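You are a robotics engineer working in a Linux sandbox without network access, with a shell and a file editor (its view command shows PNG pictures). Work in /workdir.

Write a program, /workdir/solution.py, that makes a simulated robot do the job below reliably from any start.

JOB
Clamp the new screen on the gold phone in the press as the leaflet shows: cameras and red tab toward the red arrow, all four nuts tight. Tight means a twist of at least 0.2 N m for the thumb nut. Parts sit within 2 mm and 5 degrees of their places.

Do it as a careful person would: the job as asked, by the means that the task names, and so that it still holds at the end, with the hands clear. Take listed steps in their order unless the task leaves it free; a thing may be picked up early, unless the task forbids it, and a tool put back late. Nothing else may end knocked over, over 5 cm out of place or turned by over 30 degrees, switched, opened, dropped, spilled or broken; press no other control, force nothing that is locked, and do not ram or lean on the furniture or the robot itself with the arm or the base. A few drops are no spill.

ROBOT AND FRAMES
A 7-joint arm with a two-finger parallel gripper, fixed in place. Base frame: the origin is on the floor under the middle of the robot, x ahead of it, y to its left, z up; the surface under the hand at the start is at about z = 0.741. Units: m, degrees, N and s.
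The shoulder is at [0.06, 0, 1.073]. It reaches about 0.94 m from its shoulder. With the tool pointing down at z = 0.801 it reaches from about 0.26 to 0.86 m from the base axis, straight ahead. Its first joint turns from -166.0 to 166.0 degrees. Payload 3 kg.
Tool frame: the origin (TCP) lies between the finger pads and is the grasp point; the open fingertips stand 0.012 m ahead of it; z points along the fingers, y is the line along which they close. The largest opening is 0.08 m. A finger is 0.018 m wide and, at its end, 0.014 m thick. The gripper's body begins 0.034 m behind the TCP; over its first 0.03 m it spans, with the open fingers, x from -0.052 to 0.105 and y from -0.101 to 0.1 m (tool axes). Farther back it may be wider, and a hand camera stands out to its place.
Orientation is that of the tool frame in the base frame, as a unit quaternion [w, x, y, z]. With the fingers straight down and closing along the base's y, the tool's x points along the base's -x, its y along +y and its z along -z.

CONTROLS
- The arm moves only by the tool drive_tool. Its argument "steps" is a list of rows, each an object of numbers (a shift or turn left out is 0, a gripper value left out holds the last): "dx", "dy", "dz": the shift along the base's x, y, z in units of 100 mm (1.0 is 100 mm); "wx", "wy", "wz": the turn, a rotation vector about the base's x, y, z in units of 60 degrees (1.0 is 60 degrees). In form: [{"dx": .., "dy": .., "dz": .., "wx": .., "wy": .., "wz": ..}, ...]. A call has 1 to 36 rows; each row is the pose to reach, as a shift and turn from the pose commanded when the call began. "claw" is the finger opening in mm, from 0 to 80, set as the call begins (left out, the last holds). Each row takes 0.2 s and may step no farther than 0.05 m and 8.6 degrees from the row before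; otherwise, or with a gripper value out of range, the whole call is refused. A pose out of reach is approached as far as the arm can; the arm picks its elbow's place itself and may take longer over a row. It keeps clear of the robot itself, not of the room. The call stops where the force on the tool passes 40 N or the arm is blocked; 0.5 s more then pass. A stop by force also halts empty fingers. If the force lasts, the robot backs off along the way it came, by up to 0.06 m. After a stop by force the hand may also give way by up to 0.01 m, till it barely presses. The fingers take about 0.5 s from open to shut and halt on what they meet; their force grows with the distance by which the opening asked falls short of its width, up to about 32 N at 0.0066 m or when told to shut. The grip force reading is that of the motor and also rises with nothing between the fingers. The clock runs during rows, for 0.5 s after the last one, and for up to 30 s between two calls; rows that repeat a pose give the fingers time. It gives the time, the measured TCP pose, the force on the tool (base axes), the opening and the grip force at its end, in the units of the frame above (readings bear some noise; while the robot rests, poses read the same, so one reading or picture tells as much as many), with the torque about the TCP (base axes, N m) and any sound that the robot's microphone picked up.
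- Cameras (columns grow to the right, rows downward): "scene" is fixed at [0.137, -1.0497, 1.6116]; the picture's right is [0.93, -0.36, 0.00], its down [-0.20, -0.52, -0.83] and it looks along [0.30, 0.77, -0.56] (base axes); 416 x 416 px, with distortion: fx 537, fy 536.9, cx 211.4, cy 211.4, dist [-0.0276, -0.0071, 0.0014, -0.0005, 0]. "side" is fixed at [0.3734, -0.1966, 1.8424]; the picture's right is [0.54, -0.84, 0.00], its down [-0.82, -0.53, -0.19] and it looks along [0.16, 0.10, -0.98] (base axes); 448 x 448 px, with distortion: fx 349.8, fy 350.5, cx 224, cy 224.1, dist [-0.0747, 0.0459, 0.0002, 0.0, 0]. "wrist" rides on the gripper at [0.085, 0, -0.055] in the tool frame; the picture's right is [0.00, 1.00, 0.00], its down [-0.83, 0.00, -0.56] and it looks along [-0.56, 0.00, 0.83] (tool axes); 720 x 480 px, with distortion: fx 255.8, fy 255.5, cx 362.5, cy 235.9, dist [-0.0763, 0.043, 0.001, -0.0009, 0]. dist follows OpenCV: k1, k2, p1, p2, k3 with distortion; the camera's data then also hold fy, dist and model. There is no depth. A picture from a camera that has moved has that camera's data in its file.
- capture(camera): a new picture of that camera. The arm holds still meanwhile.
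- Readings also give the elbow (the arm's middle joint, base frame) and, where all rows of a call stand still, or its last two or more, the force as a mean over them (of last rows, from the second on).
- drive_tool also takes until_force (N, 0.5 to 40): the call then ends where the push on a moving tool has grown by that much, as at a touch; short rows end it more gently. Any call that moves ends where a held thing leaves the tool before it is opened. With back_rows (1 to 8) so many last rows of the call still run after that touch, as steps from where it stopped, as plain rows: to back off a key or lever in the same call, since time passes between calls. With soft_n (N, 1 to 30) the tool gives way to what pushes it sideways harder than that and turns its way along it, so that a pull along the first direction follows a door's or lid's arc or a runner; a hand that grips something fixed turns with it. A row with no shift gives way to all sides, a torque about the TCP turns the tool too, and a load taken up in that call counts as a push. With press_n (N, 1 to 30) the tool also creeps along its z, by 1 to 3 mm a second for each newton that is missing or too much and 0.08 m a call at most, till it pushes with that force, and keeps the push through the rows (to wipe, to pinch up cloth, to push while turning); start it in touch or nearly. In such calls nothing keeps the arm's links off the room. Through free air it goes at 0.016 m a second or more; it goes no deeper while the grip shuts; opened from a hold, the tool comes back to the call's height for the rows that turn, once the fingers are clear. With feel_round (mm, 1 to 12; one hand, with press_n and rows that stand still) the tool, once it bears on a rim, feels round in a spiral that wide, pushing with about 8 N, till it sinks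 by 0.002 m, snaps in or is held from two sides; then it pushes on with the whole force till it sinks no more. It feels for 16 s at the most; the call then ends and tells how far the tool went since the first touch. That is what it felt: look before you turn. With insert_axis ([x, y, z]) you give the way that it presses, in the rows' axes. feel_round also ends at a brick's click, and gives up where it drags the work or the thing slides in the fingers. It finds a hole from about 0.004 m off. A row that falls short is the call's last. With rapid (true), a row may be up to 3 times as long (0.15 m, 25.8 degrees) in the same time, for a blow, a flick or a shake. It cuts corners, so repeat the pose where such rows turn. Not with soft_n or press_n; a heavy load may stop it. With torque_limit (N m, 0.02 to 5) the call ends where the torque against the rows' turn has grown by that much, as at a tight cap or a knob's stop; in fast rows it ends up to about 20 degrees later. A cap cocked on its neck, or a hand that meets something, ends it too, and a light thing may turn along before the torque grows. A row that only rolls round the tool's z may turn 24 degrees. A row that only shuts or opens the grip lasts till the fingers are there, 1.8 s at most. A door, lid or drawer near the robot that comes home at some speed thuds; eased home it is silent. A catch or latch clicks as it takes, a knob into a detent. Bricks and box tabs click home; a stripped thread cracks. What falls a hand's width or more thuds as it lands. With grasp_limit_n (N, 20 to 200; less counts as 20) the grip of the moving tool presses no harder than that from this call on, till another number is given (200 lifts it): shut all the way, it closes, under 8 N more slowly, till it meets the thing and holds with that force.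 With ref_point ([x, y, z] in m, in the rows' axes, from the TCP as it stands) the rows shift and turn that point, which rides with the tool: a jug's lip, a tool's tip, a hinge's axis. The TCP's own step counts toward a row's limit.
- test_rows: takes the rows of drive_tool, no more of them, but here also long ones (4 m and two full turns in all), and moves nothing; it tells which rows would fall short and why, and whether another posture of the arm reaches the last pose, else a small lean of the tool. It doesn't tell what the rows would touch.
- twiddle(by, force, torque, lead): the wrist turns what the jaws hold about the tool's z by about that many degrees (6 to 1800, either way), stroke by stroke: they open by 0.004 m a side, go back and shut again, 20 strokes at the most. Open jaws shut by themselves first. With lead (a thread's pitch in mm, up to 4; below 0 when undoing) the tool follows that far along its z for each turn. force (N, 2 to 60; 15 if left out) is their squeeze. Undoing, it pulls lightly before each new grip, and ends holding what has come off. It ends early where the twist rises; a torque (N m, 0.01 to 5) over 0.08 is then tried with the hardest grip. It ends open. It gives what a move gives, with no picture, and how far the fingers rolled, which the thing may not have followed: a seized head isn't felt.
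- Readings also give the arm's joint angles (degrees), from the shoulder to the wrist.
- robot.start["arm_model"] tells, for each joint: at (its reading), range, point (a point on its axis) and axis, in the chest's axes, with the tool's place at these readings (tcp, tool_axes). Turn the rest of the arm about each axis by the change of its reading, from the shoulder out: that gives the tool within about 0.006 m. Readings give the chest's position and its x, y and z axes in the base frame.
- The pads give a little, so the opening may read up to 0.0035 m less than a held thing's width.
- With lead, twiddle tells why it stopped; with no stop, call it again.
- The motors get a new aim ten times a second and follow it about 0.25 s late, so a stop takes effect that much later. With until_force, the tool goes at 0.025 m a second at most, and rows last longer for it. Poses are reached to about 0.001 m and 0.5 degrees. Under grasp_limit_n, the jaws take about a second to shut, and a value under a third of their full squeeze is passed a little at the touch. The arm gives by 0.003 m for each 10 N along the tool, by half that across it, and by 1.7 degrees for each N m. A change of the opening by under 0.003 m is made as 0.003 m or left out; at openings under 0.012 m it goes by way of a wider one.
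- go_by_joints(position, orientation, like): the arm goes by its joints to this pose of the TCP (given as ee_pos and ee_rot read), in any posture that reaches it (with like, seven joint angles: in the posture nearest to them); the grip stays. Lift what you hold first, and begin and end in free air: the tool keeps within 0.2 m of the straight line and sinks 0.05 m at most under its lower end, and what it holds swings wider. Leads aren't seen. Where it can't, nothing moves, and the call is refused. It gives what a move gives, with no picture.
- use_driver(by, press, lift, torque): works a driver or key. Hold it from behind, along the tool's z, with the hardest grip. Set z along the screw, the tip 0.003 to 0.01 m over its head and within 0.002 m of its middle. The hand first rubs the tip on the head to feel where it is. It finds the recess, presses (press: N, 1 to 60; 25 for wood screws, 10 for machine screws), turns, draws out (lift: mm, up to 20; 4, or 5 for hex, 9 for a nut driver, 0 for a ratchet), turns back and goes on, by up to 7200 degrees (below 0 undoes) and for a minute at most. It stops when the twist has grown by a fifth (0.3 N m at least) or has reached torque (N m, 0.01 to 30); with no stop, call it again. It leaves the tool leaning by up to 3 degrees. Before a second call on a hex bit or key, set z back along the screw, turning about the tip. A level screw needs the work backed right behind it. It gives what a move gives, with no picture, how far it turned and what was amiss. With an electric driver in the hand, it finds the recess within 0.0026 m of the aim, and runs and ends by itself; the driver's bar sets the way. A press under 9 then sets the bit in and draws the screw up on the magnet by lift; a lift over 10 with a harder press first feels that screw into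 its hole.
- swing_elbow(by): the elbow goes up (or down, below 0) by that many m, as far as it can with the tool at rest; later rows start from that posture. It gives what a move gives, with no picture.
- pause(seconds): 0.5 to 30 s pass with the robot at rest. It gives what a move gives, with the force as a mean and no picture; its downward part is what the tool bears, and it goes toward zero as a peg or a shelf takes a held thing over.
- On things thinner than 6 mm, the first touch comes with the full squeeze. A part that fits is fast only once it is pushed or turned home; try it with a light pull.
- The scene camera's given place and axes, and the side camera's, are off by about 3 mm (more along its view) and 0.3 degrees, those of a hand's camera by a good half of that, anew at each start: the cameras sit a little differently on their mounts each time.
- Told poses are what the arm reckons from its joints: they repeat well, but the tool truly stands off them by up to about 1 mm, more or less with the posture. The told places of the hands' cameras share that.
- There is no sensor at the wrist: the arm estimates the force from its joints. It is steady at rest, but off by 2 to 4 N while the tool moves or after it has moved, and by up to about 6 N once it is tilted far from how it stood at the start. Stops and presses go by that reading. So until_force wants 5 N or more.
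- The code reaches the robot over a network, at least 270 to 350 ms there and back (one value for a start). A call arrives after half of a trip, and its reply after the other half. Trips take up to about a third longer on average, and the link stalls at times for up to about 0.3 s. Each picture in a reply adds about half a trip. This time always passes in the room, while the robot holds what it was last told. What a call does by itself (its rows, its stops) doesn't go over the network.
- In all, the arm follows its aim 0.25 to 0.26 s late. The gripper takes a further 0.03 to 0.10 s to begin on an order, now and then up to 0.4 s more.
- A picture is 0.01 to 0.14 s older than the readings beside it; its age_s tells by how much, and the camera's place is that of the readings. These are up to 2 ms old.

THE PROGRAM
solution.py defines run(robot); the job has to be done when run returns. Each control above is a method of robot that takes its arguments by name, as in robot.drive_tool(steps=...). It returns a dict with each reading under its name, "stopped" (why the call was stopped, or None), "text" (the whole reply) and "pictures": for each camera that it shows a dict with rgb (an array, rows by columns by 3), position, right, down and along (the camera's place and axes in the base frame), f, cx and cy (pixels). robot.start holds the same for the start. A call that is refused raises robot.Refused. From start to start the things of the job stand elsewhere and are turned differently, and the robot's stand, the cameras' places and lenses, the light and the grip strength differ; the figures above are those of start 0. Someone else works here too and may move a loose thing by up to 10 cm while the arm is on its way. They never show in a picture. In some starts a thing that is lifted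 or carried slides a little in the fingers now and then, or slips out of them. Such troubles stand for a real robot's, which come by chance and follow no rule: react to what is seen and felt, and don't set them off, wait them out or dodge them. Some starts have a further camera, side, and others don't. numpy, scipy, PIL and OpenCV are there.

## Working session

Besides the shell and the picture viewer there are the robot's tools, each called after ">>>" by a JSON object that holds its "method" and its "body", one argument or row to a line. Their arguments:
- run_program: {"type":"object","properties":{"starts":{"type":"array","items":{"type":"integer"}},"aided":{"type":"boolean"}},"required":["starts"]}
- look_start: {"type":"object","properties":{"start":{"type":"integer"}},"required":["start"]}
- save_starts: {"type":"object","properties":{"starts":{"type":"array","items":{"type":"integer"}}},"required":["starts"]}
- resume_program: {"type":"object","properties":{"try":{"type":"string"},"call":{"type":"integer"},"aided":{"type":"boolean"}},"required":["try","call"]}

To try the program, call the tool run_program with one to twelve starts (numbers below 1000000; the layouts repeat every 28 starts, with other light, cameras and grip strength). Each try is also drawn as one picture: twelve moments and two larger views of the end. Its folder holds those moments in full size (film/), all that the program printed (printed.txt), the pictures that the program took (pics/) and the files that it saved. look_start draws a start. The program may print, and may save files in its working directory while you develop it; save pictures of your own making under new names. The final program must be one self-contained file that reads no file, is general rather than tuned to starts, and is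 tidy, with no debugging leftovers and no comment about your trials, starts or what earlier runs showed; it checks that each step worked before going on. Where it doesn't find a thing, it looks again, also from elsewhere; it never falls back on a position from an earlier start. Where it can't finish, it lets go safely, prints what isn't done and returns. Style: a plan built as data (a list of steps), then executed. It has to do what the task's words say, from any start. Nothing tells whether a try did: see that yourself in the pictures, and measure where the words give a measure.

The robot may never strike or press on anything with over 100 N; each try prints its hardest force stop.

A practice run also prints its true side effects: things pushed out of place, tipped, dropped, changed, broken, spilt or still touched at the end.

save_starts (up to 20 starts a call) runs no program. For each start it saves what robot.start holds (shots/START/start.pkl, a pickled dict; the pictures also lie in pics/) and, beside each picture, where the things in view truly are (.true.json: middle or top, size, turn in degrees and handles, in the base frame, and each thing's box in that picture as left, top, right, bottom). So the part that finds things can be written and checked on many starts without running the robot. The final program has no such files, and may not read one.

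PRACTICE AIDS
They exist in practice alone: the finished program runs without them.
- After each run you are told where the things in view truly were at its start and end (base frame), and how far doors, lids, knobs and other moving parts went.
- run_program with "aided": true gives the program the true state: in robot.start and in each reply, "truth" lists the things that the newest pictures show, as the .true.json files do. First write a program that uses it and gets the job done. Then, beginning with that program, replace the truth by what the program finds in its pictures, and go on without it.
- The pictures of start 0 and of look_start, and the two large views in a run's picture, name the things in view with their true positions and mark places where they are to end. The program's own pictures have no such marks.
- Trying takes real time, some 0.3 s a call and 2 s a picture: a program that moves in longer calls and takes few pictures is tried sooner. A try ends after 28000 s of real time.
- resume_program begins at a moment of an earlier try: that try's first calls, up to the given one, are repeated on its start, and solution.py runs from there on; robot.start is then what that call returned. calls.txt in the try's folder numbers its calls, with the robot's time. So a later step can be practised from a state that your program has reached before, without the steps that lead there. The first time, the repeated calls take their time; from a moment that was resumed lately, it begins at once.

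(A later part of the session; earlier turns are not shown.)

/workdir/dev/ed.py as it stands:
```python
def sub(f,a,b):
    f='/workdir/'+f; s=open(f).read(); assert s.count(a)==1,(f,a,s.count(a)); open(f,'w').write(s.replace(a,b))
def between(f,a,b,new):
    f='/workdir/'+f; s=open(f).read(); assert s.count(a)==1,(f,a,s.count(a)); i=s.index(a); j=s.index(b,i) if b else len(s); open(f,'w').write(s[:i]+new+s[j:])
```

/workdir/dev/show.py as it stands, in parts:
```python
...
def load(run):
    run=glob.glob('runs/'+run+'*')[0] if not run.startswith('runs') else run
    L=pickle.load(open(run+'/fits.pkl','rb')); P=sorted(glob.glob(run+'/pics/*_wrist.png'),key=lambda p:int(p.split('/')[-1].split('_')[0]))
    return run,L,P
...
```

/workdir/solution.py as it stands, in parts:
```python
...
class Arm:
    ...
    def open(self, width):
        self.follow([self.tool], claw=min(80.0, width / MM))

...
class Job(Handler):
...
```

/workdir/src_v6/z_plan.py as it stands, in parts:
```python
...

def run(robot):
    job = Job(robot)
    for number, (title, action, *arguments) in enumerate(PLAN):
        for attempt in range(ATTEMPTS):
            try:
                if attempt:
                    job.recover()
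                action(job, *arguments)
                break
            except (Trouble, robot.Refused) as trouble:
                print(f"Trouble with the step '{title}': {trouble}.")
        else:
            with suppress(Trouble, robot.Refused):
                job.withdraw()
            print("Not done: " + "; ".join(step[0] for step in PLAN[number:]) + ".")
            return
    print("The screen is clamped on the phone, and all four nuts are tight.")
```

```bash
cd /workdir && python3 - <<'E'
exec(open('dev/ed.py').read())
sub('src/z_plan.py',"""def run(robot):
    job = Job(robot)
""","""def run(robot):
    job, mishaps = Job(robot), (Trouble, robot.Refused, ValueError)
""")
sub('src/z_plan.py',"except (Trouble, robot.Refused) as trouble:","except mishaps as trouble:")
sub('src/z_plan.py',"with suppress(Trouble, robot.Refused):","with suppress(*mishaps):")
E
./mk.sh && cp -r src src_v7 && awk 'length>100' solution.py; (python3 -m pyflakes solution.py; python3 -m pycodestyle --max-line-length=100 solution.py) 2>&1 | head; python3 - <<'E'
import ast,re
src=open('/workdir/solution.py').read(); t=ast.parse(src)
names=set()
for n in ast.walk(t):
    if isinstance(n,(ast.FunctionDef,ast.ClassDef)): names.add(n.name)
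for n in t.body:
    if isinstance(n,ast.Assign):
        for x in ast.walk(n.targets[0]):
            if isinstance(x,ast.Name): names.add(x.id)
print([n for n in names if len(re.findall(r'\b'+n+r'\b',src))<2], len(src.split('\n')), re.findall(r'open\(.*|pickle|truth',src)[:20])
print('\n\n\n\n' in src)
E
tail -24 solution.py; md5sum solution.py
```

```text
python3.13: No module named pyflakes
python3.13: No module named pycodestyle
[] 1803 ['open(self, width):', 'open(self.held_width + FINGER_GAP)', 'open(opening)', 'open(NUT_OPENING)', 'open(NUT_OPENING)', 'open(NUT_OPENING)', 'open(self.arm.opening + FINGER_GAP)']
False
    ("tighten the four nuts crosswise", Job.tighten),
    ("put the press back near its first place", Job.slide_press_back),
    ("take the hand away", Job.withdraw),
]
ATTEMPTS = 5


def run(robot):
    job, mishaps = Job(robot), (Trouble, robot.Refused, ValueError)
    for number, (title, action, *arguments) in enumerate(PLAN):
        for attempt in range(ATTEMPTS):
            try:
                if attempt:
                    job.recover()
                action(job, *arguments)
                break
            except mishaps as trouble:
                print(f"Trouble with the step '{title}': {trouble}.")
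        else:
            with suppress(*mishaps):
                job.withdraw()
            print("Not done: " + "; ".join(step[0] for step in PLAN[number:]) + ".")
            return
    print("The screen is clamped on the phone, and all four nuts are tight.")
827887ed8bd0cb9b0fe049b8ddfa661e  solution.py
```

>>> {"method": "run_program", "body": {
  "starts": [168,169,170,171,172,173,174,175,176,177,178,180]
}}

```text
start 168: the program ran to its end; ended at 1457 s after 748 calls; force stops 1, the hardest at 40 N; side effects: none; picture: runs/044_start168/film.png
truly, at the start (base frame, m): press base middle [0.742, -0.015, 0.78], turned -93.0 degrees; phone mould middle [0.752, 0.265, 0.755], turned -93.0 degrees; opened gold phone middle [0.552, 0.262, 0.76], turned -71.0 degrees; new screen middle [0.666, 0.225, 0.757], turned -93.0 degrees; pressure pad middle [0.56, -0.051, 0.747], turned -69.0 degrees; pressure plate middle [0.725, -0.201, 0.755], turned 1.0 degrees; rubber buffer middle [0.634, -0.031, 0.75], turned 86.0 degrees; rubber buffer middle [0.619, 0.05, 0.75], turned -163.0 degrees; rubber buffer middle [0.52, -0.269, 0.75], turned 167.0 degrees; rubber buffer middle [0.397, -0.224, 0.748], turned -139.0 degrees; thumb nut middle [0.573, 0.08, 0.749], turned 130.0 degrees; thumb nut middle [0.767, -0.353, 0.749], turned -104.0 degrees; thumb nut middle [0.564, -0.169, 0.749], turned 6.0 degrees; thumb nut middle [0.581, -0.305, 0.749], turned -137.0 degrees
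truly, at the end (base frame, m): press base middle [0.741, -0.015, 0.78], turned -93.0 degrees; phone mould middle [0.741, -0.015, 0.77], turned -93.0 degrees; opened gold phone middle [0.741, -0.015, 0.77], turned -93.0 degrees; new screen middle [0.741, -0.015, 0.776], turned -93.0 degrees; pressure pad middle [0.741, -0.015, 0.782], turned -93.0 degrees; pressure plate middle [0.741, -0.015, 0.8], turned 87.0 degrees; rubber buffer middle [0.789, 0.039, 0.803], turned 123.0 degrees; rubber buffer middle [0.694, -0.068, 0.803], turned -127.0 degrees; rubber buffer middle [0.7, 0.044, 0.803], turned -164.0 degrees; rubber buffer middle [0.783, -0.073, 0.803], turned -110.0 degrees; thumb nut middle [0.699, 0.044, 0.819], turned -152.0 degrees; thumb nut middle [0.693, -0.068, 0.819], turned 1.0 degrees; thumb nut middle [0.783, -0.073, 0.819], turned 61.0 degrees; thumb nut middle [0.789, 0.039, 0.819], turned 69.0 degrees; leaflet middle [0.94, 0.091, 0.873], turned -90.0 degrees; screen rest middle [0.666, 0.225, 0.749], turned -93.0 degrees
Trouble with the step 'slide the plate onto the four posts': the plate is not in the fingers.
The screen is clamped on the phone, and all four nuts are tight.

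start 169: the program ran to its end; ended at 1527 s after 759 calls; force stops 0; side effects: none; picture: runs/044_start169/film.png
truly, at the start (base frame, m): press base middle [0.66, 0.084, 0.78], turned -82.0 degrees; phone mould middle [0.734, 0.387, 0.755], turned 84.0 degrees; opened gold phone middle [0.462, 0.23, 0.76], turned -59.0 degrees; new screen middle [0.633, 0.346, 0.757], turned -78.0 degrees; pressure pad middle [0.528, -0.124, 0.747], turned -62.0 degrees; pressure plate middle [0.711, -0.141, 0.755], turned -96.0 degrees; rubber buffer middle [0.487, 0.088, 0.75], turned 161.0 degrees; rubber buffer middle [0.537, 0.059, 0.75], turned 76.0 degrees; rubber buffer middle [0.579, 0.219, 0.75], turned 98.0 degrees; rubber buffer middle [0.491, -0.03, 0.75], turned 94.0 degrees; thumb nut middle [0.371, 0.067, 0.747], turned -37.0 degrees; thumb nut middle [0.464, 0.04, 0.749], turned -32.0 degrees; thumb nut middle [0.517, -0.251, 0.749], turned -176.0 degrees; thumb nut middle [0.383, -0.006, 0.747], turned -51.0 degrees; phone rest middle [0.462, 0.231, 0.749], turned -58.0 degrees; screen rest middle [0.633, 0.346, 0.749], turned -78.0 degrees
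truly, at the end (base frame, m): press base middle [0.659, 0.082, 0.78], turned -81.0 degrees; phone mould middle [0.659, 0.083, 0.77], turned 99.0 degrees; opened gold phone middle [0.66, 0.082, 0.77], turned -81.0 degrees; new screen middle [0.659, 0.083, 0.776], turned -81.0 degrees; pressure pad middle [0.659, 0.082, 0.782], turned -80.0 degrees; pressure plate middle [0.659, 0.082, 0.8], turned -81.0 degrees; rubber buffer middle [0.712, 0.034, 0.803], turned 140.0 degrees; rubber buffer middle [0.694, 0.145, 0.803], turned 114.0 degrees; rubber buffer middle [0.624, 0.02, 0.803], turned 4.0 degrees; rubber buffer middle [0.606, 0.13, 0.803], turned 112.0 degrees; thumb nut middle [0.606, 0.131, 0.819], turned 38.0 degrees; thumb nut middle [0.624, 0.02, 0.819], turned 18.0 degrees; thumb nut middle [0.712, 0.034, 0.819], turned -92.0 degrees; thumb nut middle [0.695, 0.145, 0.819], turned 31.0 degrees; leaflet middle [0.895, 0.107, 0.873], turned -89.0 degrees; phone rest middle [0.462, 0.231, 0.749], turned -58.0 degrees
The screen is clamped on the phone, and all four nuts are tight.

start 170: the program ran to its end; ended at 1492 s after 742 calls; force stops 0; side effects: none; picture: runs/044_start170/film.png
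truly, at the start (base frame, m): press base middle [0.753, 0.027, 0.78], turned -88.0 degrees; phone mould middle [0.807, 0.244, 0.755], turned -76.0 degrees; opened gold phone middle [0.597, 0.24, 0.76], turned -54.0 degrees; new screen middle [0.713, 0.243, 0.757], turned -90.0 degrees; pressure pad middle [0.51, -0.284, 0.745], turned -75.0 degrees; pressure plate middle [0.773, -0.331, 0.755], turned -165.0 degrees; rubber buffer middle [0.556, 0.073, 0.748], turned 36.0 degrees; rubber buffer middle [0.614, -0.068, 0.75], turned 128.0 degrees; rubber buffer middle [0.708, -0.215, 0.75], turned 102.0 degrees; rubber buffer middle [0.708, -0.15, 0.75], turned -5.0 degrees; thumb nut middle [0.649, -0.314, 0.749], turned -155.0 degrees; thumb nut middle [0.802, -0.176, 0.749], turned 52.0 degrees; thumb nut middle [0.628, 0.012, 0.749], turned 175.0 degrees; thumb nut middle [0.563, -0.024, 0.749], turned 77.0 degrees
truly, at the end (base frame, m): press base middle [0.749, 0.026, 0.78], turned -87.0 degrees; phone mould middle [0.749, 0.026, 0.77], turned -87.0 degrees; opened gold phone middle [0.749, 0.025, 0.771], turned -87.0 degrees; new screen middle [0.749, 0.026, 0.776], turned -87.0 degrees; pressure pad middle [0.75, 0.025, 0.782], turned 93.0 degrees; pressure plate middle [0.748, 0.026, 0.8], turned -87.0 degrees; rubber buffer middle [0.707, -0.032, 0.803], turned 56.0 degrees; rubber buffer middle [0.797, -0.027, 0.804], turned 135.0 degrees; rubber buffer middle [0.701, 0.079, 0.803], turned 132.0 degrees; rubber buffer middle [0.79, 0.085, 0.803], turned 6.0 degrees; thumb nut middle [0.797, -0.028, 0.819], turned 67.0 degrees; thumb nut middle [0.701, 0.079, 0.819], turned 103.0 degrees; thumb nut middle [0.707, -0.033, 0.819], turned -53.0 degrees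; thumb nut middle [0.791, 0.084, 0.819], turned 173.0 degrees; leaflet middle [0.995, 0.01, 0.873], turned -91.0 degrees; screen rest middle [0.713, 0.243, 0.749], turned -90.0 degrees
The screen is clamped on the phone, and all four nuts are tight.

start 171: the program ran to its end; ended at 1617 s after 649 calls; force stops 0; side effects: none; picture: runs/044_start171/film.png
truly, at the start (base frame, m): press base middle [0.673, 0.065, 0.78], turned -90.0 degrees; phone mould middle [0.717, 0.28, 0.755], turned -92.0 degrees; opened gold phone middle [0.48, 0.292, 0.76], turned -115.0 degrees; new screen middle [0.595, 0.274, 0.757], turned -90.0 degrees; pressure pad middle [0.587, -0.195, 0.747], turned -67.0 degrees; pressure plate middle [0.716, -0.171, 0.755], turned -89.0 degrees; rubber buffer middle [0.766, 0.069, 0.75], turned 55.0 degrees; rubber buffer middle [0.569, 0.037, 0.75], turned 1.0 degrees; rubber buffer middle [0.454, -0.08, 0.748], turned -113.0 degrees; rubber buffer middle [0.486, 0.17, 0.75], turned 66.0 degrees; thumb nut middle [0.418, -0.203, 0.747], turned -42.0 degrees; thumb nut middle [0.504, 0.004, 0.749], turned -173.0 degrees; thumb nut middle [0.567, 0.135, 0.749], turned 162.0 degrees; thumb nut middle [0.597, -0.07, 0.749], turned -168.0 degrees; green phone middle [0.56, -0.535, 0.81], turned -90.0 degrees; red phone middle [0.612, -0.535, 0.81], turned -90.0 degrees
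truly, at the end (base frame, m): press base middle [0.672, 0.065, 0.78], turned -90.0 degrees; phone mould middle [0.673, 0.065, 0.77], turned -90.0 degrees; opened gold phone middle [0.673, 0.064, 0.771], turned -90.0 degrees; new screen middle [0.672, 0.065, 0.776], turned -90.0 degrees; pressure pad middle [0.673, 0.065, 0.783], turned -89.0 degrees; pressure plate middle [0.673, 0.065, 0.801], turned -90.0 degrees; rubber buffer middle [0.627, 0.121, 0.82], turned -119.0 degrees; rubber buffer middle [0.717, 0.121, 0.804], turned 46.0 degrees; rubber buffer middle [0.718, 0.009, 0.804], turned -84.0 degrees; rubber buffer middle [0.627, 0.121, 0.804], turned 62.0 degrees; thumb nut middle [0.418, -0.203, 0.747], turned -42.0 degrees; thumb nut middle [0.504, 0.004, 0.749], turned -173.0 degrees; thumb nut middle [0.567, 0.135, 0.749], turned 162.0 degrees; thumb nut middle [0.597, -0.07, 0.749], turned -168.0 degrees; leaflet middle [0.892, 0.065, 0.873], turned -90.0 degrees; screen rest middle [0.595, 0.274, 0.749], turned -90.0 degrees
Trouble with the step 'lay the screen on the phone, red tab toward the arrow': the arm was stopped (stopped in row 9: the held thing left the tool; the commanded pose is now the measured one).
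Trouble with the step 'lay the screen on the phone, red tab toward the arrow': the screen is nowhere to be seen.
Trouble with the step 'put a buffer on post 2': the buffer does not sit in its place.
Trouble with the step 'put a buffer on post 2': the arm was stopped (stopped in row 4: the held thing left the tool; the commanded pose is now the measured one).
Trouble with the step 'put a buffer on post 4': the buffer is nowhere to be seen.
Trouble with the step 'put a buffer on post 4': the buffer is nowhere to be seen.
Trouble with the step 'put a buffer on post 4': the buffer is nowhere to be seen.
Trouble with the step 'put a buffer on post 4': the buffer is nowhere to be seen.
Trouble with the step 'put a buffer on post 4': the buffer is nowhere to be seen.
Not done: put a buffer on post 4; screw a nut onto post 1; screw a nut onto post 2; screw a nut onto post 3; screw a nut onto post 4; tighten the four nuts crosswise; put the press back near its first place; take the hand away.

start 172: the program ran to its end; ended at 1570 s after 772 calls; force stops 0; side effects: none; picture: runs/044_start172/film.png
truly, at the start (base frame, m): press base middle [0.694, 0.161, 0.78], turned 102.0 degrees; phone mould middle [0.767, 0.405, 0.755], turned 72.0 degrees; opened gold phone middle [0.482, 0.348, 0.758], turned -73.0 degrees; new screen middle [0.622, 0.408, 0.757], turned -65.0 degrees; pressure pad middle [0.483, -0.179, 0.746], turned -62.0 degrees; pressure plate middle [0.74, -0.037, 0.755], turned -81.0 degrees; rubber buffer middle [0.566, 0.205, 0.75], turned 10.0 degrees; rubber buffer middle [0.533, 0.12, 0.75], turned 145.0 degrees; rubber buffer middle [0.444, -0.047, 0.748], turned 103.0 degrees; rubber buffer middle [0.582, 0.098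, 0.75], turned -48.0 degrees; thumb nut middle [0.742, -0.149, 0.749], turned 18.0 degrees; thumb nut middle [0.364, -0.037, 0.747], turned 11.0 degrees; thumb nut middle [0.574, 0.0, 0.749], turned 60.0 degrees; thumb nut middle [0.471, 0.034, 0.747], turned -31.0 degrees; green phone middle [0.61, -0.435, 0.81], turned -90.0 degrees; red phone middle [0.662, -0.435, 0.81], turned -90.0 degrees
truly, at the end (base frame, m): press base middle [0.692, 0.159, 0.78], turned 102.0 degrees; phone mould middle [0.692, 0.159, 0.77], turned 102.0 degrees; opened gold phone middle [0.692, 0.16, 0.77], turned 102.0 degrees; new screen middle [0.692, 0.16, 0.776], turned 102.0 degrees; pressure pad middle [0.692, 0.16, 0.782], turned 102.0 degrees; pressure plate middle [0.691, 0.159, 0.8], turned -78.0 degrees; rubber buffer middle [0.724, 0.223, 0.803], turned -76.0 degrees; rubber buffer middle [0.659, 0.095, 0.803], turned 156.0 degrees; rubber buffer middle [0.636, 0.205, 0.803], turned 142.0 degrees; rubber buffer middle [0.747, 0.114, 0.803], turned -18.0 degrees; thumb nut middle [0.747, 0.114, 0.819], turned 131.0 degrees; thumb nut middle [0.724, 0.223, 0.819], turned 99.0 degrees; thumb nut middle [0.636, 0.205, 0.819], turned 129.0 degrees; thumb nut middle [0.659, 0.095, 0.819], turned 27.0 degrees; leaflet middle [0.935, 0.163, 0.873], turned -90.0 degrees; screen rest middle [0.622, 0.408, 0.749], turned -65.0 degrees
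The screen is clamped on the phone, and all four nuts are tight.

start 173: the program ran to its end; ended at 168 s after 77 calls; force stops 0; side effects: none; picture: runs/044_start173/film.png
truly, at the start (base frame, m): press base middle [0.669, 0.11, 0.78], turned 180.0 degrees; phone mould middle [0.728, 0.326, 0.755], turned -71.0 degrees; opened gold phone middle [0.518, 0.221, 0.76], turned -87.0 degrees; new screen middle [0.62, 0.311, 0.757], turned -89.0 degrees; pressure pad middle [0.497, -0.152, 0.747], turned -108.0 degrees; pressure plate middle [0.701, -0.158, 0.755], turned -94.0 degrees; rubber buffer middle [0.536, 0.072, 0.75], turned -149.0 degrees; rubber buffer middle [0.703, -0.053, 0.75], turned -169.0 degrees; rubber buffer middle [0.609, -0.086, 0.75], turned -14.0 degrees; rubber buffer middle [0.476, 0.011, 0.75], turned -121.0 degrees; thumb nut middle [0.569, -0.003, 0.749], turned 59.0 degrees; thumb nut middle [0.451, 0.115, 0.747], turned 149.0 degrees; thumb nut middle [0.694, 0.0, 0.749], turned -154.0 degrees; thumb nut middle [0.738, -0.31, 0.749], turned 68.0 degrees; screen rest middle [0.62, 0.311, 0.749], turned -89.0 degrees
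truly, at the end (base frame, m): press base middle [0.669, 0.11, 0.78], turned 180.0 degrees; phone mould middle [0.672, 0.359, 0.766], turned -58.0 degrees; opened gold phone middle [0.518, 0.221, 0.76], turned -87.0 degrees; new screen middle [0.619, 0.31, 0.758], turned -87.0 degrees; pressure pad middle [0.497, -0.152, 0.747], turned -108.0 degrees; pressure plate middle [0.701, -0.158, 0.755], turned -94.0 degrees; rubber buffer middle [0.536, 0.072, 0.75], turned -149.0 degrees; rubber buffer middle [0.703, -0.053, 0.75], turned -169.0 degrees; rubber buffer middle [0.609, -0.086, 0.75], turned -14.0 degrees; rubber buffer middle [0.476, 0.011, 0.75], turned -121.0 degrees; thumb nut middle [0.569, -0.003, 0.749], turned 59.0 degrees; thumb nut middle [0.451, 0.115, 0.747], turned 149.0 degrees; thumb nut middle [0.694, 0.0, 0.749], turned -154.0 degrees; thumb nut middle [0.738, -0.31, 0.749], turned 68.0 degrees; leaflet middle [0.9, 0.037, 0.873], turned -90.0 degrees
Trouble with the step 'set the mould on the two pins': the mould is not where it was.
Trouble with the step 'set the mould on the two pins': the arm was stopped (stopped in row 7: the held thing left the tool; the commanded pose is now the measured one).
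Trouble with the step 'set the mould on the two pins': there is nothing to bear the mould.
Trouble with the step 'set the mould on the two pins': there is nothing to bear the mould.
Trouble with the step 'set the mould on the two pins': there is nothing to bear the mould.
Not done: set the mould on the two pins; lay the phone in the mould, cameras toward the arrow; lay the screen on the phone, red tab toward the arrow; lay the pad on the screen; slide the plate onto the four posts; put a buffer on post 1; put a buffer on post 2; put a buffer on post 3; put a buffer on post 4; screw a nut onto post 1; screw a nut onto post 2; screw a nut onto post 3; screw a nut onto post 4; tighten the four nuts crosswise; put the press back near its first place; take the hand away.

start 174: the program ran to its end; ended at 2038 s after 955 calls; force stops 0; side effects: none; picture: runs/044_start174/film.png
truly, at the start (base frame, m): press base middle [0.588, 0.566, 0.78], turned -46.0 degrees; phone mould middle [0.442, 0.707, 0.755], turned 135.0 degrees; opened gold phone middle [0.283, 0.595, 0.76], turned -42.0 degrees; new screen middle [0.31, 0.686, 0.757], turned -39.0 degrees; pressure pad middle [0.552, 0.326, 0.747], turned -45.0 degrees; pressure plate middle [0.73, 0.402, 0.755], turned -39.0 degrees; rubber buffer middle [0.503, 0.481, 0.75], turned 30.0 degrees; rubber buffer middle [0.301, 0.489, 0.748], turned -96.0 degrees; rubber buffer middle [0.365, 0.548, 0.75], turned -57.0 degrees; rubber buffer middle [0.224, 0.526, 0.748], turned 22.0 degrees; thumb nut middle [0.34, 0.383, 0.747], turned 74.0 degrees; thumb nut middle [0.439, 0.56, 0.749], turned 130.0 degrees; thumb nut middle [0.597, 0.181, 0.747], turned -147.0 degrees; thumb nut middle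 [0.5, 0.287, 0.747], turned 168.0 degrees; phone rest middle [0.283, 0.595, 0.749], turned -42.0 degrees
truly, at the end (base frame, m): press base middle [0.562, 0.535, 0.78], turned -47.0 degrees; phone mould middle [0.562, 0.535, 0.77], turned -47.0 degrees; opened gold phone middle [0.562, 0.535, 0.77], turned -47.0 degrees; new screen middle [0.562, 0.535, 0.776], turned -48.0 degrees; pressure pad middle [0.563, 0.535, 0.782], turned -47.0 degrees; pressure plate middle [0.562, 0.535, 0.8], turned -48.0 degrees; rubber buffer middle [0.567, 0.464, 0.803], turned 28.0 degrees; rubber buffer middle [0.491, 0.546, 0.803], turned -104.0 degrees; rubber buffer middle [0.557, 0.607, 0.803], turned -97.0 degrees; rubber buffer middle [0.633, 0.524, 0.803], turned -25.0 degrees; thumb nut middle [0.491, 0.546, 0.819], turned 160.0 degrees; thumb nut middle [0.567, 0.464, 0.819], turned 165.0 degrees; thumb nut middle [0.557, 0.607, 0.819], turned -68.0 degrees; thumb nut middle [0.633, 0.525, 0.819], turned -85.0 degrees; leaflet middle [0.661, 0.748, 0.873], turned -46.0 degrees; phone rest middle [0.283, 0.595, 0.749], turned -42.0 degrees
Trouble with the step 'set the mould on the two pins': the arm was stopped (stopped in row 5: the held thing left the tool; the commanded pose is now the measured one).
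Trouble with the step 'set the mould on the two pins': the mould is not where it was.
Trouble with the step 'screw a nut onto post 1': the arm was stopped (stopped in row 4: the held thing left the tool; the commanded pose is now the measured one).
Trouble with the step 'screw a nut onto post 1': the arm was stopped (stopped in row 7: the held thing left the tool; the commanded pose is now the measured one).
The screen is clamped on the phone, and all four nuts are tight.

start 175: the program ran to its end; ended at 1692 s after 832 calls; force stops 1, the hardest at 40 N; side effects: none; picture: runs/044_start175/film.png
truly, at the start (base frame, m): press base middle [0.69, 0.224, 0.78], turned 149.0 degrees; phone mould middle [0.757, 0.435, 0.755], turned -99.0 degrees; opened gold phone middle [0.468, 0.392, 0.758], turned -60.0 degrees; new screen middle [0.613, 0.421, 0.757], turned -92.0 degrees; pressure pad middle [0.63, -0.013, 0.747], turned -72.0 degrees; pressure plate middle [0.763, -0.005, 0.755], turned -90.0 degrees; rubber buffer middle [0.533, 0.118, 0.75], turned 127.0 degrees; rubber buffer middle [0.733, 0.095, 0.75], turned -101.0 degrees; rubber buffer middle [0.584, 0.082, 0.75], turned -130.0 degrees; rubber buffer middle [0.496, -0.043, 0.748], turned 126.0 degrees; thumb nut middle [0.434, 0.249, 0.747], turned -11.0 degrees; thumb nut middle [0.728, -0.133, 0.749], turned -172.0 degrees; thumb nut middle [0.533, -0.154, 0.749], turned 83.0 degrees; thumb nut middle [0.453, 0.168, 0.747], turned -171.0 degrees; phone rest middle [0.468, 0.392, 0.747], turned -60.0 degrees; screen rest middle [0.613, 0.421, 0.749], turned -92.0 degrees
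truly, at the end (base frame, m): press base middle [0.689, 0.223, 0.78], turned 149.0 degrees; phone mould middle [0.69, 0.223, 0.77], turned -31.0 degrees; opened gold phone middle [0.69, 0.224, 0.77], turned 149.0 degrees; new screen middle [0.689, 0.223, 0.776], turned 150.0 degrees; pressure pad middle [0.69, 0.223, 0.782], turned -31.0 degrees; pressure plate middle [0.69, 0.223, 0.8], turned -31.0 degrees; rubber buffer middle [0.618, 0.213, 0.803], turned 130.0 degrees; rubber buffer middle [0.664, 0.29, 0.803], turned -102.0 degrees; rubber buffer middle [0.714, 0.156, 0.803], turned -119.0 degrees; rubber buffer middle [0.76, 0.233, 0.803], turned 141.0 degrees; thumb nut middle [0.715, 0.156, 0.819], turned 4.0 degrees; thumb nut middle [0.618, 0.213, 0.819], turned -93.0 degrees; thumb nut middle [0.761, 0.233, 0.819], turned -139.0 degrees; thumb nut middle [0.664, 0.29, 0.819], turned -138.0 degrees; screen rest middle [0.613, 0.421, 0.749], turned -92.0 degrees; phone rest middle [0.468, 0.392, 0.747], turned -60.0 degrees
Trouble with the step 'put a buffer on post 1': the buffer does not sit in its place.
Trouble with the step 'screw a nut onto post 2': the nut is not in the fingers.
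The screen is clamped on the phone, and all four nuts are tight.

start 176: the program ran to its end; ended at 1507 s after 739 calls; force stops 0; side effects: none; picture: runs/044_start176/film.png
truly, at the start (base frame, m): press base middle [0.699, 0.187, 0.78], turned 139.0 degrees; phone mould middle [0.77, 0.443, 0.755], turned 74.0 degrees; opened gold phone middle [0.546, 0.394, 0.76], turned -109.0 degrees; new screen middle [0.648, 0.388, 0.757], turned -90.0 degrees; pressure pad middle [0.592, -0.033, 0.747], turned 1.0 degrees; pressure plate middle [0.763, -0.049, 0.755], turned -92.0 degrees; rubber buffer middle [0.532, 0.281, 0.75], turned 69.0 degrees; rubber buffer middle [0.488, 0.275, 0.748], turned -51.0 degrees; rubber buffer middle [0.42, 0.14, 0.748], turned 74.0 degrees; rubber buffer middle [0.492, 0.032, 0.748], turned -54.0 degrees; thumb nut middle [0.646, -0.147, 0.749], turned 0.0 degrees; thumb nut middle [0.491, -0.056, 0.747], turned 121.0 degrees; thumb nut middle [0.602, -0.223, 0.747], turned -110.0 degrees; thumb nut middle [0.568, -0.15, 0.749], turned 19.0 degrees; phone rest middle [0.546, 0.394, 0.749], turned -109.0 degrees
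truly, at the end (base frame, m): press base middle [0.698, 0.185, 0.78], turned 138.0 degrees; phone mould middle [0.698, 0.185, 0.769], turned 138.0 degrees; opened gold phone middle [0.698, 0.186, 0.77], turned 138.0 degrees; new screen middle [0.698, 0.185, 0.776], turned 138.0 degrees; pressure pad middle [0.699, 0.185, 0.782], turned 138.0 degrees; pressure plate middle [0.698, 0.185, 0.8], turned -42.0 degrees; rubber buffer middle [0.687, 0.256, 0.803], turned 50.0 degrees; rubber buffer middle [0.709, 0.114, 0.803], turned -41.0 degrees; rubber buffer middle [0.626, 0.189, 0.803], turned 69.0 degrees; rubber buffer middle [0.77, 0.181, 0.803], turned -35.0 degrees; thumb nut middle [0.71, 0.114, 0.819], turned -169.0 degrees; thumb nut middle [0.626, 0.189, 0.819], turned 148.0 degrees; thumb nut middle [0.77, 0.181, 0.819], turned -13.0 degrees; thumb nut middle [0.687, 0.256, 0.819], turned 136.0 degrees; screen rest middle [0.648, 0.388, 0.749], turned -90.0 degrees; phone rest middle [0.546, 0.394, 0.749], turned -109.0 degrees
Trouble with the step 'put a buffer on post 1': the arm was stopped (stopped in row 5: the held thing left the tool; the commanded pose is now the measured one).
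The screen is clamped on the phone, and all four nuts are tight.

start 177: the program ran to its end; ended at 1551 s after 765 calls; force stops 0; side effects: none; picture: runs/044_start177/film.png
truly, at the start (base frame, m): press base middle [0.689, -0.058, 0.78], turned 0.0 degrees; phone mould middle [0.757, 0.267, 0.755], turned -77.0 degrees; opened gold phone middle [0.488, 0.167, 0.759], turned -70.0 degrees; new screen middle [0.619, 0.128, 0.757], turned -88.0 degrees; pressure pad middle [0.62, -0.194, 0.747], turned 15.0 degrees; pressure plate middle [0.815, -0.334, 0.755], turned -155.0 degrees; rubber buffer middle [0.785, 0.076, 0.75], turned 160.0 degrees; rubber buffer middle [0.481, 0.068, 0.748], turned -133.0 degrees; rubber buffer middle [0.717, 0.091, 0.75], turned -82.0 degrees; rubber buffer middle [0.388, -0.211, 0.748], turned -151.0 degrees; thumb nut middle [0.767, -0.198, 0.749], turned 120.0 degrees; thumb nut middle [0.575, -0.28, 0.749], turned 9.0 degrees; thumb nut middle [0.56, -0.036, 0.749], turned 95.0 degrees; thumb nut middle [0.493, -0.135, 0.747], turned -88.0 degrees
truly, at the end (base frame, m): press base middle [0.687, -0.056, 0.78], turned 1.0 degrees; phone mould middle [0.687, -0.056, 0.77], turned -179.0 degrees; opened gold phone middle [0.688, -0.056, 0.77], turned 1.0 degrees; new screen middle [0.687, -0.056, 0.776], turned 1.0 degrees; pressure pad middle [0.687, -0.056, 0.782], turned 0.0 degrees; pressure plate middle [0.687, -0.056, 0.8], turned -180.0 degrees; rubber buffer middle [0.743, -0.1, 0.803], turned -155.0 degrees; rubber buffer middle [0.631, -0.101, 0.803], turned -158.0 degrees; rubber buffer middle [0.63, -0.011, 0.803], turned -85.0 degrees; rubber buffer middle [0.742, -0.011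, 0.803], turned -121.0 degrees; thumb nut middle [0.631, -0.012, 0.819], turned -156.0 degrees; thumb nut middle [0.632, -0.102, 0.819], turned 129.0 degrees; thumb nut middle [0.744, -0.1, 0.819], turned -124.0 degrees; thumb nut middle [0.743, -0.01, 0.819], turned -39.0 degrees; leaflet middle [0.936, 0.005, 0.873], turned -91.0 degrees; screen rest middle [0.619, 0.128, 0.749], turned -88.0 degrees
Trouble with the step 'lay the pad on the screen': the pad is not in the fingers.
The screen is clamped on the phone, and all four nuts are tight.

start 178: the program ran to its end; ended at 1600 s after 799 calls; force stops 0; side effects: none; picture: runs/044_start178/film.png
truly, at the start (base frame, m): press base middle [0.723, 0.165, 0.78], turned -90.0 degrees; phone mould middle [0.766, 0.423, 0.755], turned 97.0 degrees; opened gold phone middle [0.58, 0.388, 0.76], turned -87.0 degrees; new screen middle [0.675, 0.375, 0.757], turned -93.0 degrees; pressure pad middle [0.686, -0.207, 0.747], turned 154.0 degrees; pressure plate middle [0.738, -0.041, 0.755], turned -20.0 degrees; rubber buffer middle [0.452, 0.326, 0.748], turned -92.0 degrees; rubber buffer middle [0.81, 0.286, 0.75], turned 86.0 degrees; rubber buffer middle [0.743, 0.292, 0.75], turned -170.0 degrees; rubber buffer middle [0.382, -0.07, 0.748], turned 85.0 degrees; thumb nut middle [0.443, 0.104, 0.747], turned 22.0 degrees; thumb nut middle [0.534, 0.273, 0.749], turned -132.0 degrees; thumb nut middle [0.873, -0.068, 0.747], turned -158.0 degrees; thumb nut middle [0.541, 0.014, 0.749], turned 149.0 degrees; phone rest middle [0.58, 0.388, 0.749], turned -87.0 degrees; screen rest middle [0.675, 0.375, 0.749], turned -93.0 degrees
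truly, at the end (base frame, m): press base middle [0.723, 0.164, 0.78], turned -90.0 degrees; phone mould middle [0.723, 0.164, 0.77], turned 90.0 degrees; opened gold phone middle [0.723, 0.164, 0.771], turned -90.0 degrees; new screen middle [0.723, 0.164, 0.776], turned -90.0 degrees; pressure pad middle [0.723, 0.164, 0.782], turned -91.0 degrees; pressure plate middle [0.723, 0.164, 0.8], turned 90.0 degrees; rubber buffer middle [0.678, 0.22, 0.804], turned -120.0 degrees; rubber buffer middle [0.768, 0.22, 0.803], turned 132.0 degrees; rubber buffer middle [0.678, 0.108, 0.804], turned -34.0 degrees; rubber buffer middle [0.769, 0.108, 0.803], turned 108.0 degrees; thumb nut middle [0.768, 0.22, 0.819], turned 41.0 degrees; thumb nut middle [0.768, 0.108, 0.819], turned -148.0 degrees; thumb nut middle [0.678, 0.108, 0.819], turned 74.0 degrees; thumb nut middle [0.678, 0.22, 0.819], turned -11.0 degrees; leaflet middle [0.948, 0.192, 0.873], turned -89.0 degrees; screen rest middle [0.675, 0.375, 0.749], turned -93.0 degrees
The screen is clamped on the phone, and all four nuts are tight.

start 180: the program ran to its end; ended at 1515 s after 762 calls; force stops 0; side effects: none; picture: runs/044_start180/film.png
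truly, at the start (base frame, m): press base middle [0.504, 0.556, 0.78], turned -6.0 degrees; phone mould middle [0.368, 0.794, 0.755], turned -31.0 degrees; opened gold phone middle [0.241, 0.613, 0.76], turned -30.0 degrees; new screen middle [0.271, 0.737, 0.757], turned -43.0 degrees; pressure pad middle [0.636, 0.351, 0.747], turned -52.0 degrees; pressure plate middle [0.82, 0.463, 0.755], turned -168.0 degrees; rubber buffer middle [0.362, 0.648, 0.75], turned 164.0 degrees; rubber buffer middle [0.426, 0.312, 0.748], turned 146.0 degrees; rubber buffer middle [0.417, 0.676, 0.75], turned 163.0 degrees; rubber buffer middle [0.384, 0.336, 0.748], turned -38.0 degrees; thumb nut middle [0.334, 0.503, 0.749], turned -44.0 degrees; thumb nut middle [0.513, 0.32, 0.749], turned -74.0 degrees; thumb nut middle [0.379, 0.411, 0.747], turned -130.0 degrees; thumb nut middle [0.764, 0.288, 0.747], turned -145.0 degrees; phone rest middle [0.241, 0.613, 0.749], turned -30.0 degrees
truly, at the end (base frame, m): press base middle [0.504, 0.556, 0.78], turned -5.0 degrees; phone mould middle [0.505, 0.556, 0.77], turned -5.0 degrees; opened gold phone middle [0.505, 0.557, 0.77], turned -5.0 degrees; new screen middle [0.505, 0.556, 0.776], turned -5.0 degrees; pressure pad middle [0.504, 0.557, 0.782], turned -5.0 degrees; pressure plate middle [0.505, 0.556, 0.8], turned 175.0 degrees; rubber buffer middle [0.564, 0.595, 0.803], turned 133.0 degrees; rubber buffer middle [0.453, 0.606, 0.803], turned 155.0 degrees; rubber buffer middle [0.555, 0.506, 0.803], turned 160.0 degrees; rubber buffer middle [0.444, 0.517, 0.803], turned -48.0 degrees; thumb nut middle [0.556, 0.506, 0.819], turned -27.0 degrees; thumb nut middle [0.444, 0.517, 0.819], turned 29.0 degrees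; thumb nut middle [0.564, 0.596, 0.819], turned -68.0 degrees; thumb nut middle [0.453, 0.606, 0.819], turned -45.0 degrees; leaflet middle [0.64, 0.777, 0.873], turned -45.0 degrees; phone rest middle [0.241, 0.613, 0.749], turned -30.0 degrees
The screen is clamped on the phone, and all four nuts are tight.
```

View /workdir/runs/044_start173/film.png

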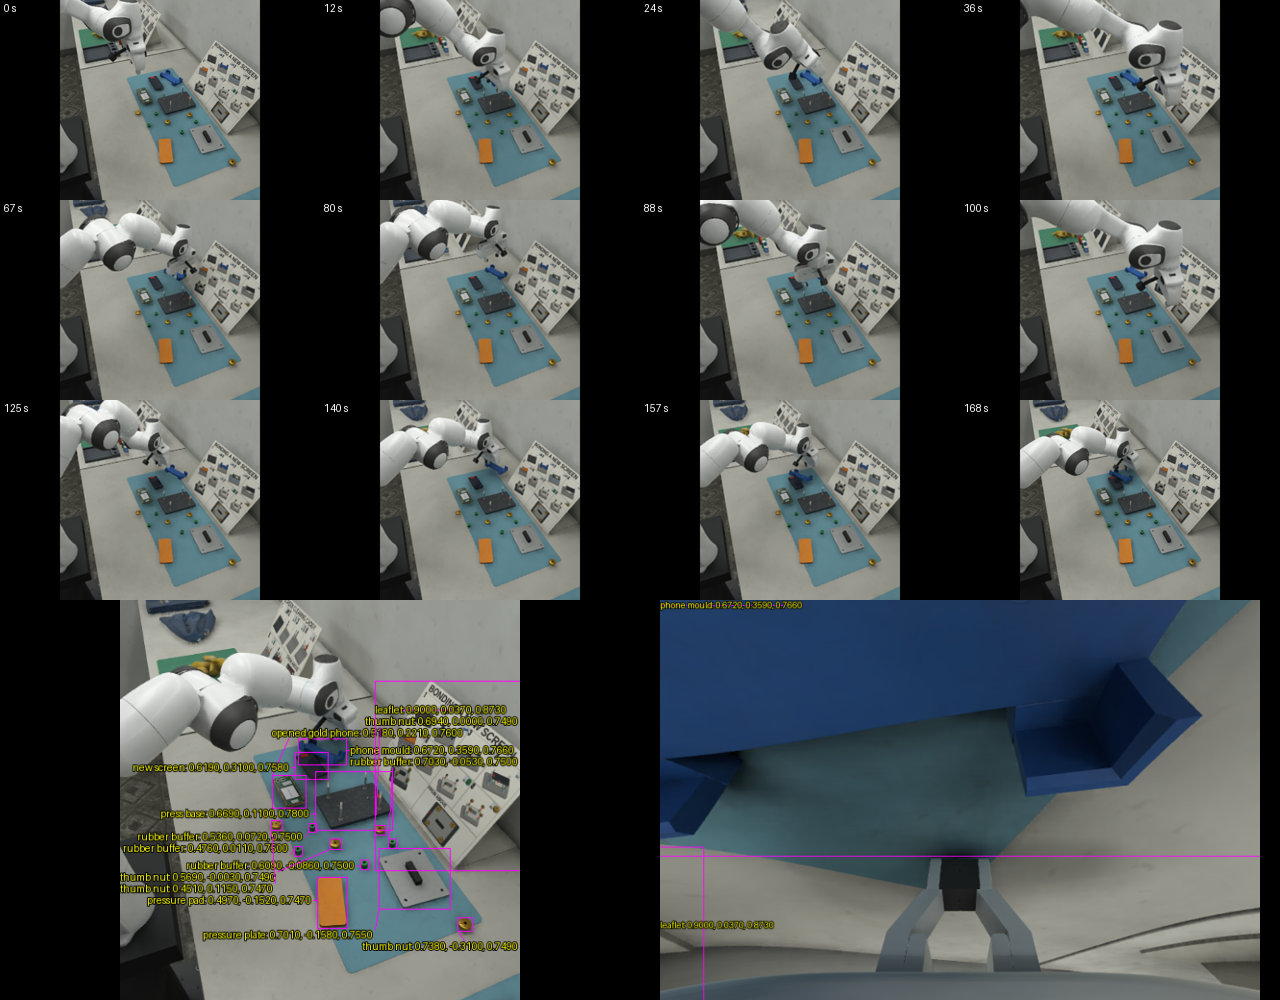

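```bash
cd /workdir && cat runs/044_start173/calls.txt | sed -n 30,80p | tr '\n' ';'; ls runs/044_start173/pics | grep png | tr '\n' ' '; cat dev/show.py
```

```text
30 68.7 s drive_tool;31 69.0 s capture;32 70.5 s drive_tool;33 72.0 s drive_tool;34 73.5 s drive_tool;35 73.8 s capture;36 78.1 s drive_tool;37 80.2 s drive_tool;38 83.8 s drive_tool;39 84.2 s capture;40 87.7 s drive_tool;41 88.0 s capture;42 91.2 s drive_tool;43 91.6 s capture;44 93.2 s swing_elbow;45 95.0 s drive_tool;46 95.3 s capture;47 97.4 s drive_tool;48 97.8 s capture;49 100.3 s drive_tool;50 100.6 s capture;51 103.2 s drive_tool;52 103.5 s capture;53 106.7 s drive_tool;54 107.1 s capture;55 125.1 s drive_tool;56 125.4 s capture;57 127.3 s drive_tool;58 127.6 s capture;59 130.9 s drive_tool;60 132.2 s drive_tool;61 135.8 s drive_tool;62 137.0 s drive_tool;63 138.7 s drive_tool;64 140.0 s drive_tool;65 141.9 s drive_tool;66 144.2 s drive_tool;67 145.5 s drive_tool;68 149.1 s drive_tool;69 150.6 s drive_tool;70 151.9 s drive_tool;71 155.7 s drive_tool;72 157.2 s drive_tool;73 158.4 s drive_tool;74 161.9 s drive_tool;75 163.4 s drive_tool;76 164.6 s drive_tool;77 168.3 s drive_tool;000_scene.png 000_side.png 000_wrist.png 002_wrist.png 005_wrist.png 007_wrist.png 010_wrist.png 012_wrist.png 015_wrist.png 017_wrist.png 020_wrist.png 022_wrist.png 025_wrist.png 027_wrist.png 030_wrist.png 032_wrist.png 035_wrist.png 039_wrist.png 044_wrist.png 049_wrist.png 052_wrist.png 054_wrist.png 058_wrist.png 060_wrist.png 063_wrist.png 065_wrist.png 068_wrist.png 071_wrist.png 073_wrist.png # usage: show.py run idx...   (idx: index in fits log, negative ok, or pN:who)
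import sys; exec(open('dev/lib.py').read())
def load(run):
    run=glob.glob('runs/'+run+'*')[0] if not run.startswith('runs') else run
    L=pickle.load(open(run+'/fits.pkl','rb')); P=sorted(glob.glob(run+'/pics/*_wrist.png'),key=lambda p:int(p.split('/')[-1].split('_')[0]))
    return run,L,P
def mkview(path,fr,told,tool,opening=.08):
    j=json.load(open(path[:-4]+'.json')); j['rgb']=cv2.imread(path)[:,:,::-1]; v=View(j); v.frame=fr; v.told=told; v.blockers=[(hand_shape(opening),tool)]; return v
def pathof(P,told):
    return min(P,key=lambda p:np.linalg.norm(np.array(json.load(open(p[:-4]+'.json'))['position'])-told[:3,3])+np.linalg.norm(np.array(json.load(open(p[:-4]+'.json'))['along'])-told[:3,2])*.1)
KN={k.name:k for k in (BASE,*PARTS)}
if __name__=='__main__':
    run,L,P=load(sys.argv[1]); ims=[]
    for a in sys.argv[2:]:
        full=a.endswith('f'); a=a.rstrip('f')
        es=[e for e in L if e[1]==int(a[1:])] if a[0]=='p' else [L[int(a)]]
        for who,n,vs,names,guess,res,truth in es:
            v=mkview(P[n] if len(vs)==1 else pathof(P,vs[-1][1]),*vs[-1][:3],*vs[-1][3:])
            if full: ims.append(v.image.astype(np.uint8)); break
            ims.append(draw(v,KN[names[0]].shape,res,z=-600))
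    mont(ims,2 if len(ims)>1 else 1,'view/a.png')
```

View /workdir/runs/044_start171/film.png

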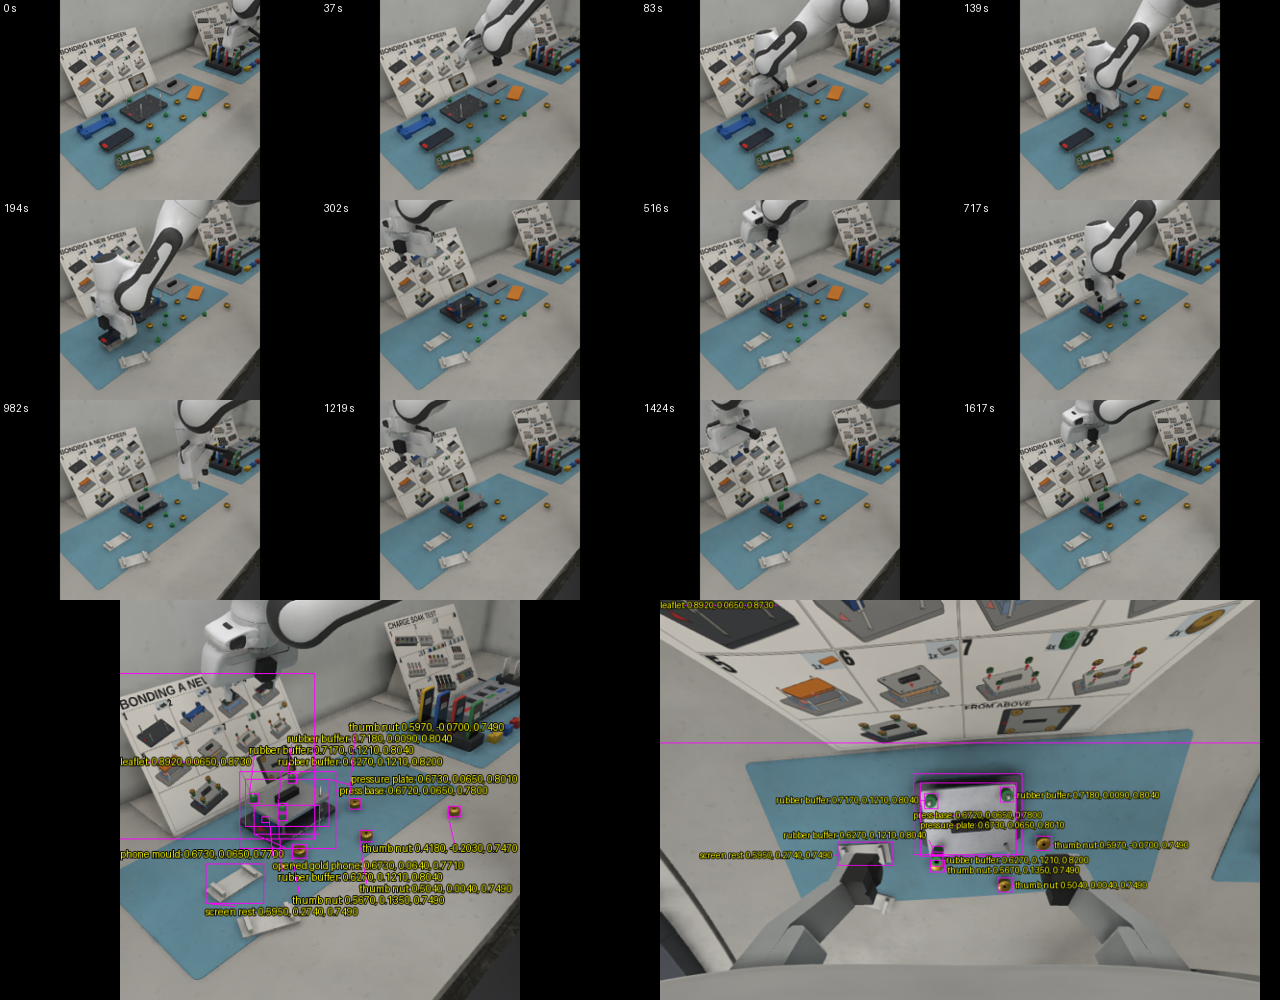

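```bash
cd /workdir && grep -h "took mould" runs/0[234]*/debug.txt | grep "65.2" | awk '{print $NF}' | sort | uniq -c; grep -h "took" runs/0[34]*/debug.txt | awk '{print $2,$NF}' | sort -k1,1 -k2,2n | awk '{if(!($1 in a))a[$1]=$2; b[$1]=$2} END{for(k in a)print k,a[k],b[k]}'; ls runs/044_start171/pics/*wrist.png | wc -l; python3 - <<'E'
import glob,json
P=sorted(glob.glob('/workdir/runs/044_start171/pics/*_wrist.json'),key=lambda p:int(p.split('/')[-1].split('_')[0]))
for i,p in enumerate(P):
    j=json.load(open(p))
    if 95<i<175: print(i,p.split('/')[-1][:-11],[round(x*1000) for x in j['position']],end=' | ')
print(j.keys())
E
```

```text
      1 4.4
      5 4.5
     12 4.6
      5 4.7
      3 4.8
screen 56.9 57.4
pad 54.7 55.5
nut 25.3 26.7
buffer 14.4 16.5
plate 15.7 60.0
phone 57.2 57.7
mould 4.4 43.8
228
96 342 [462, 89, 857] | 97 352 [588, 48, 908] | 98 354 [587, 48, 902] | 99 360 [585, 47, 915] | 100 362 [588, -38, 931] | 101 364 [607, 39, 912] | 102 369 [571, 54, 957] | 103 371 [650, -21, 958] | 104 373 [304, 146, 1057] | 105 375 [344, 30, 1057] | 106 377 [330, -93, 1057] | 107 379 [570, -145, 1049] | 108 381 [589, 56, 1050] | 109 383 [529, 249, 1049] | 110 386 [366, 296, 1111] | 111 389 [657, 193, 1101] | 112 391 [683, -64, 1101] | 113 393 [422, -225, 1111] | 114 395 [322, -27, 1097] | 115 397 [310, 81, 1097] | 116 400 [730, 167, 1077] | 117 402 [503, -37, 1038] | 118 404 [471, 124, 1036] | 119 407 [735, -26, 1077] | 120 410 [825, 68, 1097] | 121 415 [383, 13, 876] | 122 417 [457, 47, 858] | 123 427 [569, 54, 956] | 124 429 [648, -22, 958] | 125 431 [305, 147, 1056] | 126 434 [344, 29, 1058] | 127 436 [331, -91, 1056] | 128 438 [572, -146, 1050] | 129 440 [588, 56, 1049] | 130 443 [529, 249, 1050] | 131 446 [367, 295, 1110] | 132 449 [656, 194, 1101] | 133 451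 [683, -66, 1102] | 134 453 [422, -225, 1110] | 135 455 [322, -27, 1097] | 136 458 [310, 82, 1097] | 137 460 [732, 168, 1077] | 138 463 [502, -38, 1036] | 139 465 [471, 124, 1037] | 140 468 [736, -26, 1077] | 141 472 [825, 69, 1097] | 142 476 [377, -32, 877] | 143 478 [440, 16, 857] | 144 488 [586, 46, 908] | 145 490 [585, 46, 902] | 146 496 [585, 46, 931] | 147 499 [412, -10, 876] | 148 501 [489, 12, 857] | 149 510 [676, 48, 906] | 150 512 [676, 48, 900] | 151 518 [676, 47, 914] | 152 523 [570, 54, 957] | 153 525 [648, -21, 957] | 154 527 [305, 146, 1056] | 155 530 [344, 30, 1057] | 156 532 [330, -93, 1057] | 157 534 [571, -146, 1049] | 158 536 [588, 56, 1050] | 159 538 [529, 249, 1050] | 160 540 [367, 296, 1110] | 161 542 [656, 193, 1100] | 162 544 [683, -66, 1101] | 163 546 [422, -225, 1111] | 164 548 [321, -28, 1097] | 165 550 [311, 82, 1097] | 166 553 [730, 168, 1077] | 167 555 [503, -38, 1038] | 168 557 [471, 125, 1037] | 169 559 [736, -26, 1077] | 170 562 [824, 69, 1097] | 171 568 [569, 54, 957] | 172 570 [648, -22, 957] | 173 572 [305, 146, 1056] | 174 575 [345, 30, 1057] | dict_keys(['position', 'right', 'down', 'along', 'f', 'cx', 'cy', 'fy', 'dist', 'model', 'age_s'])
```

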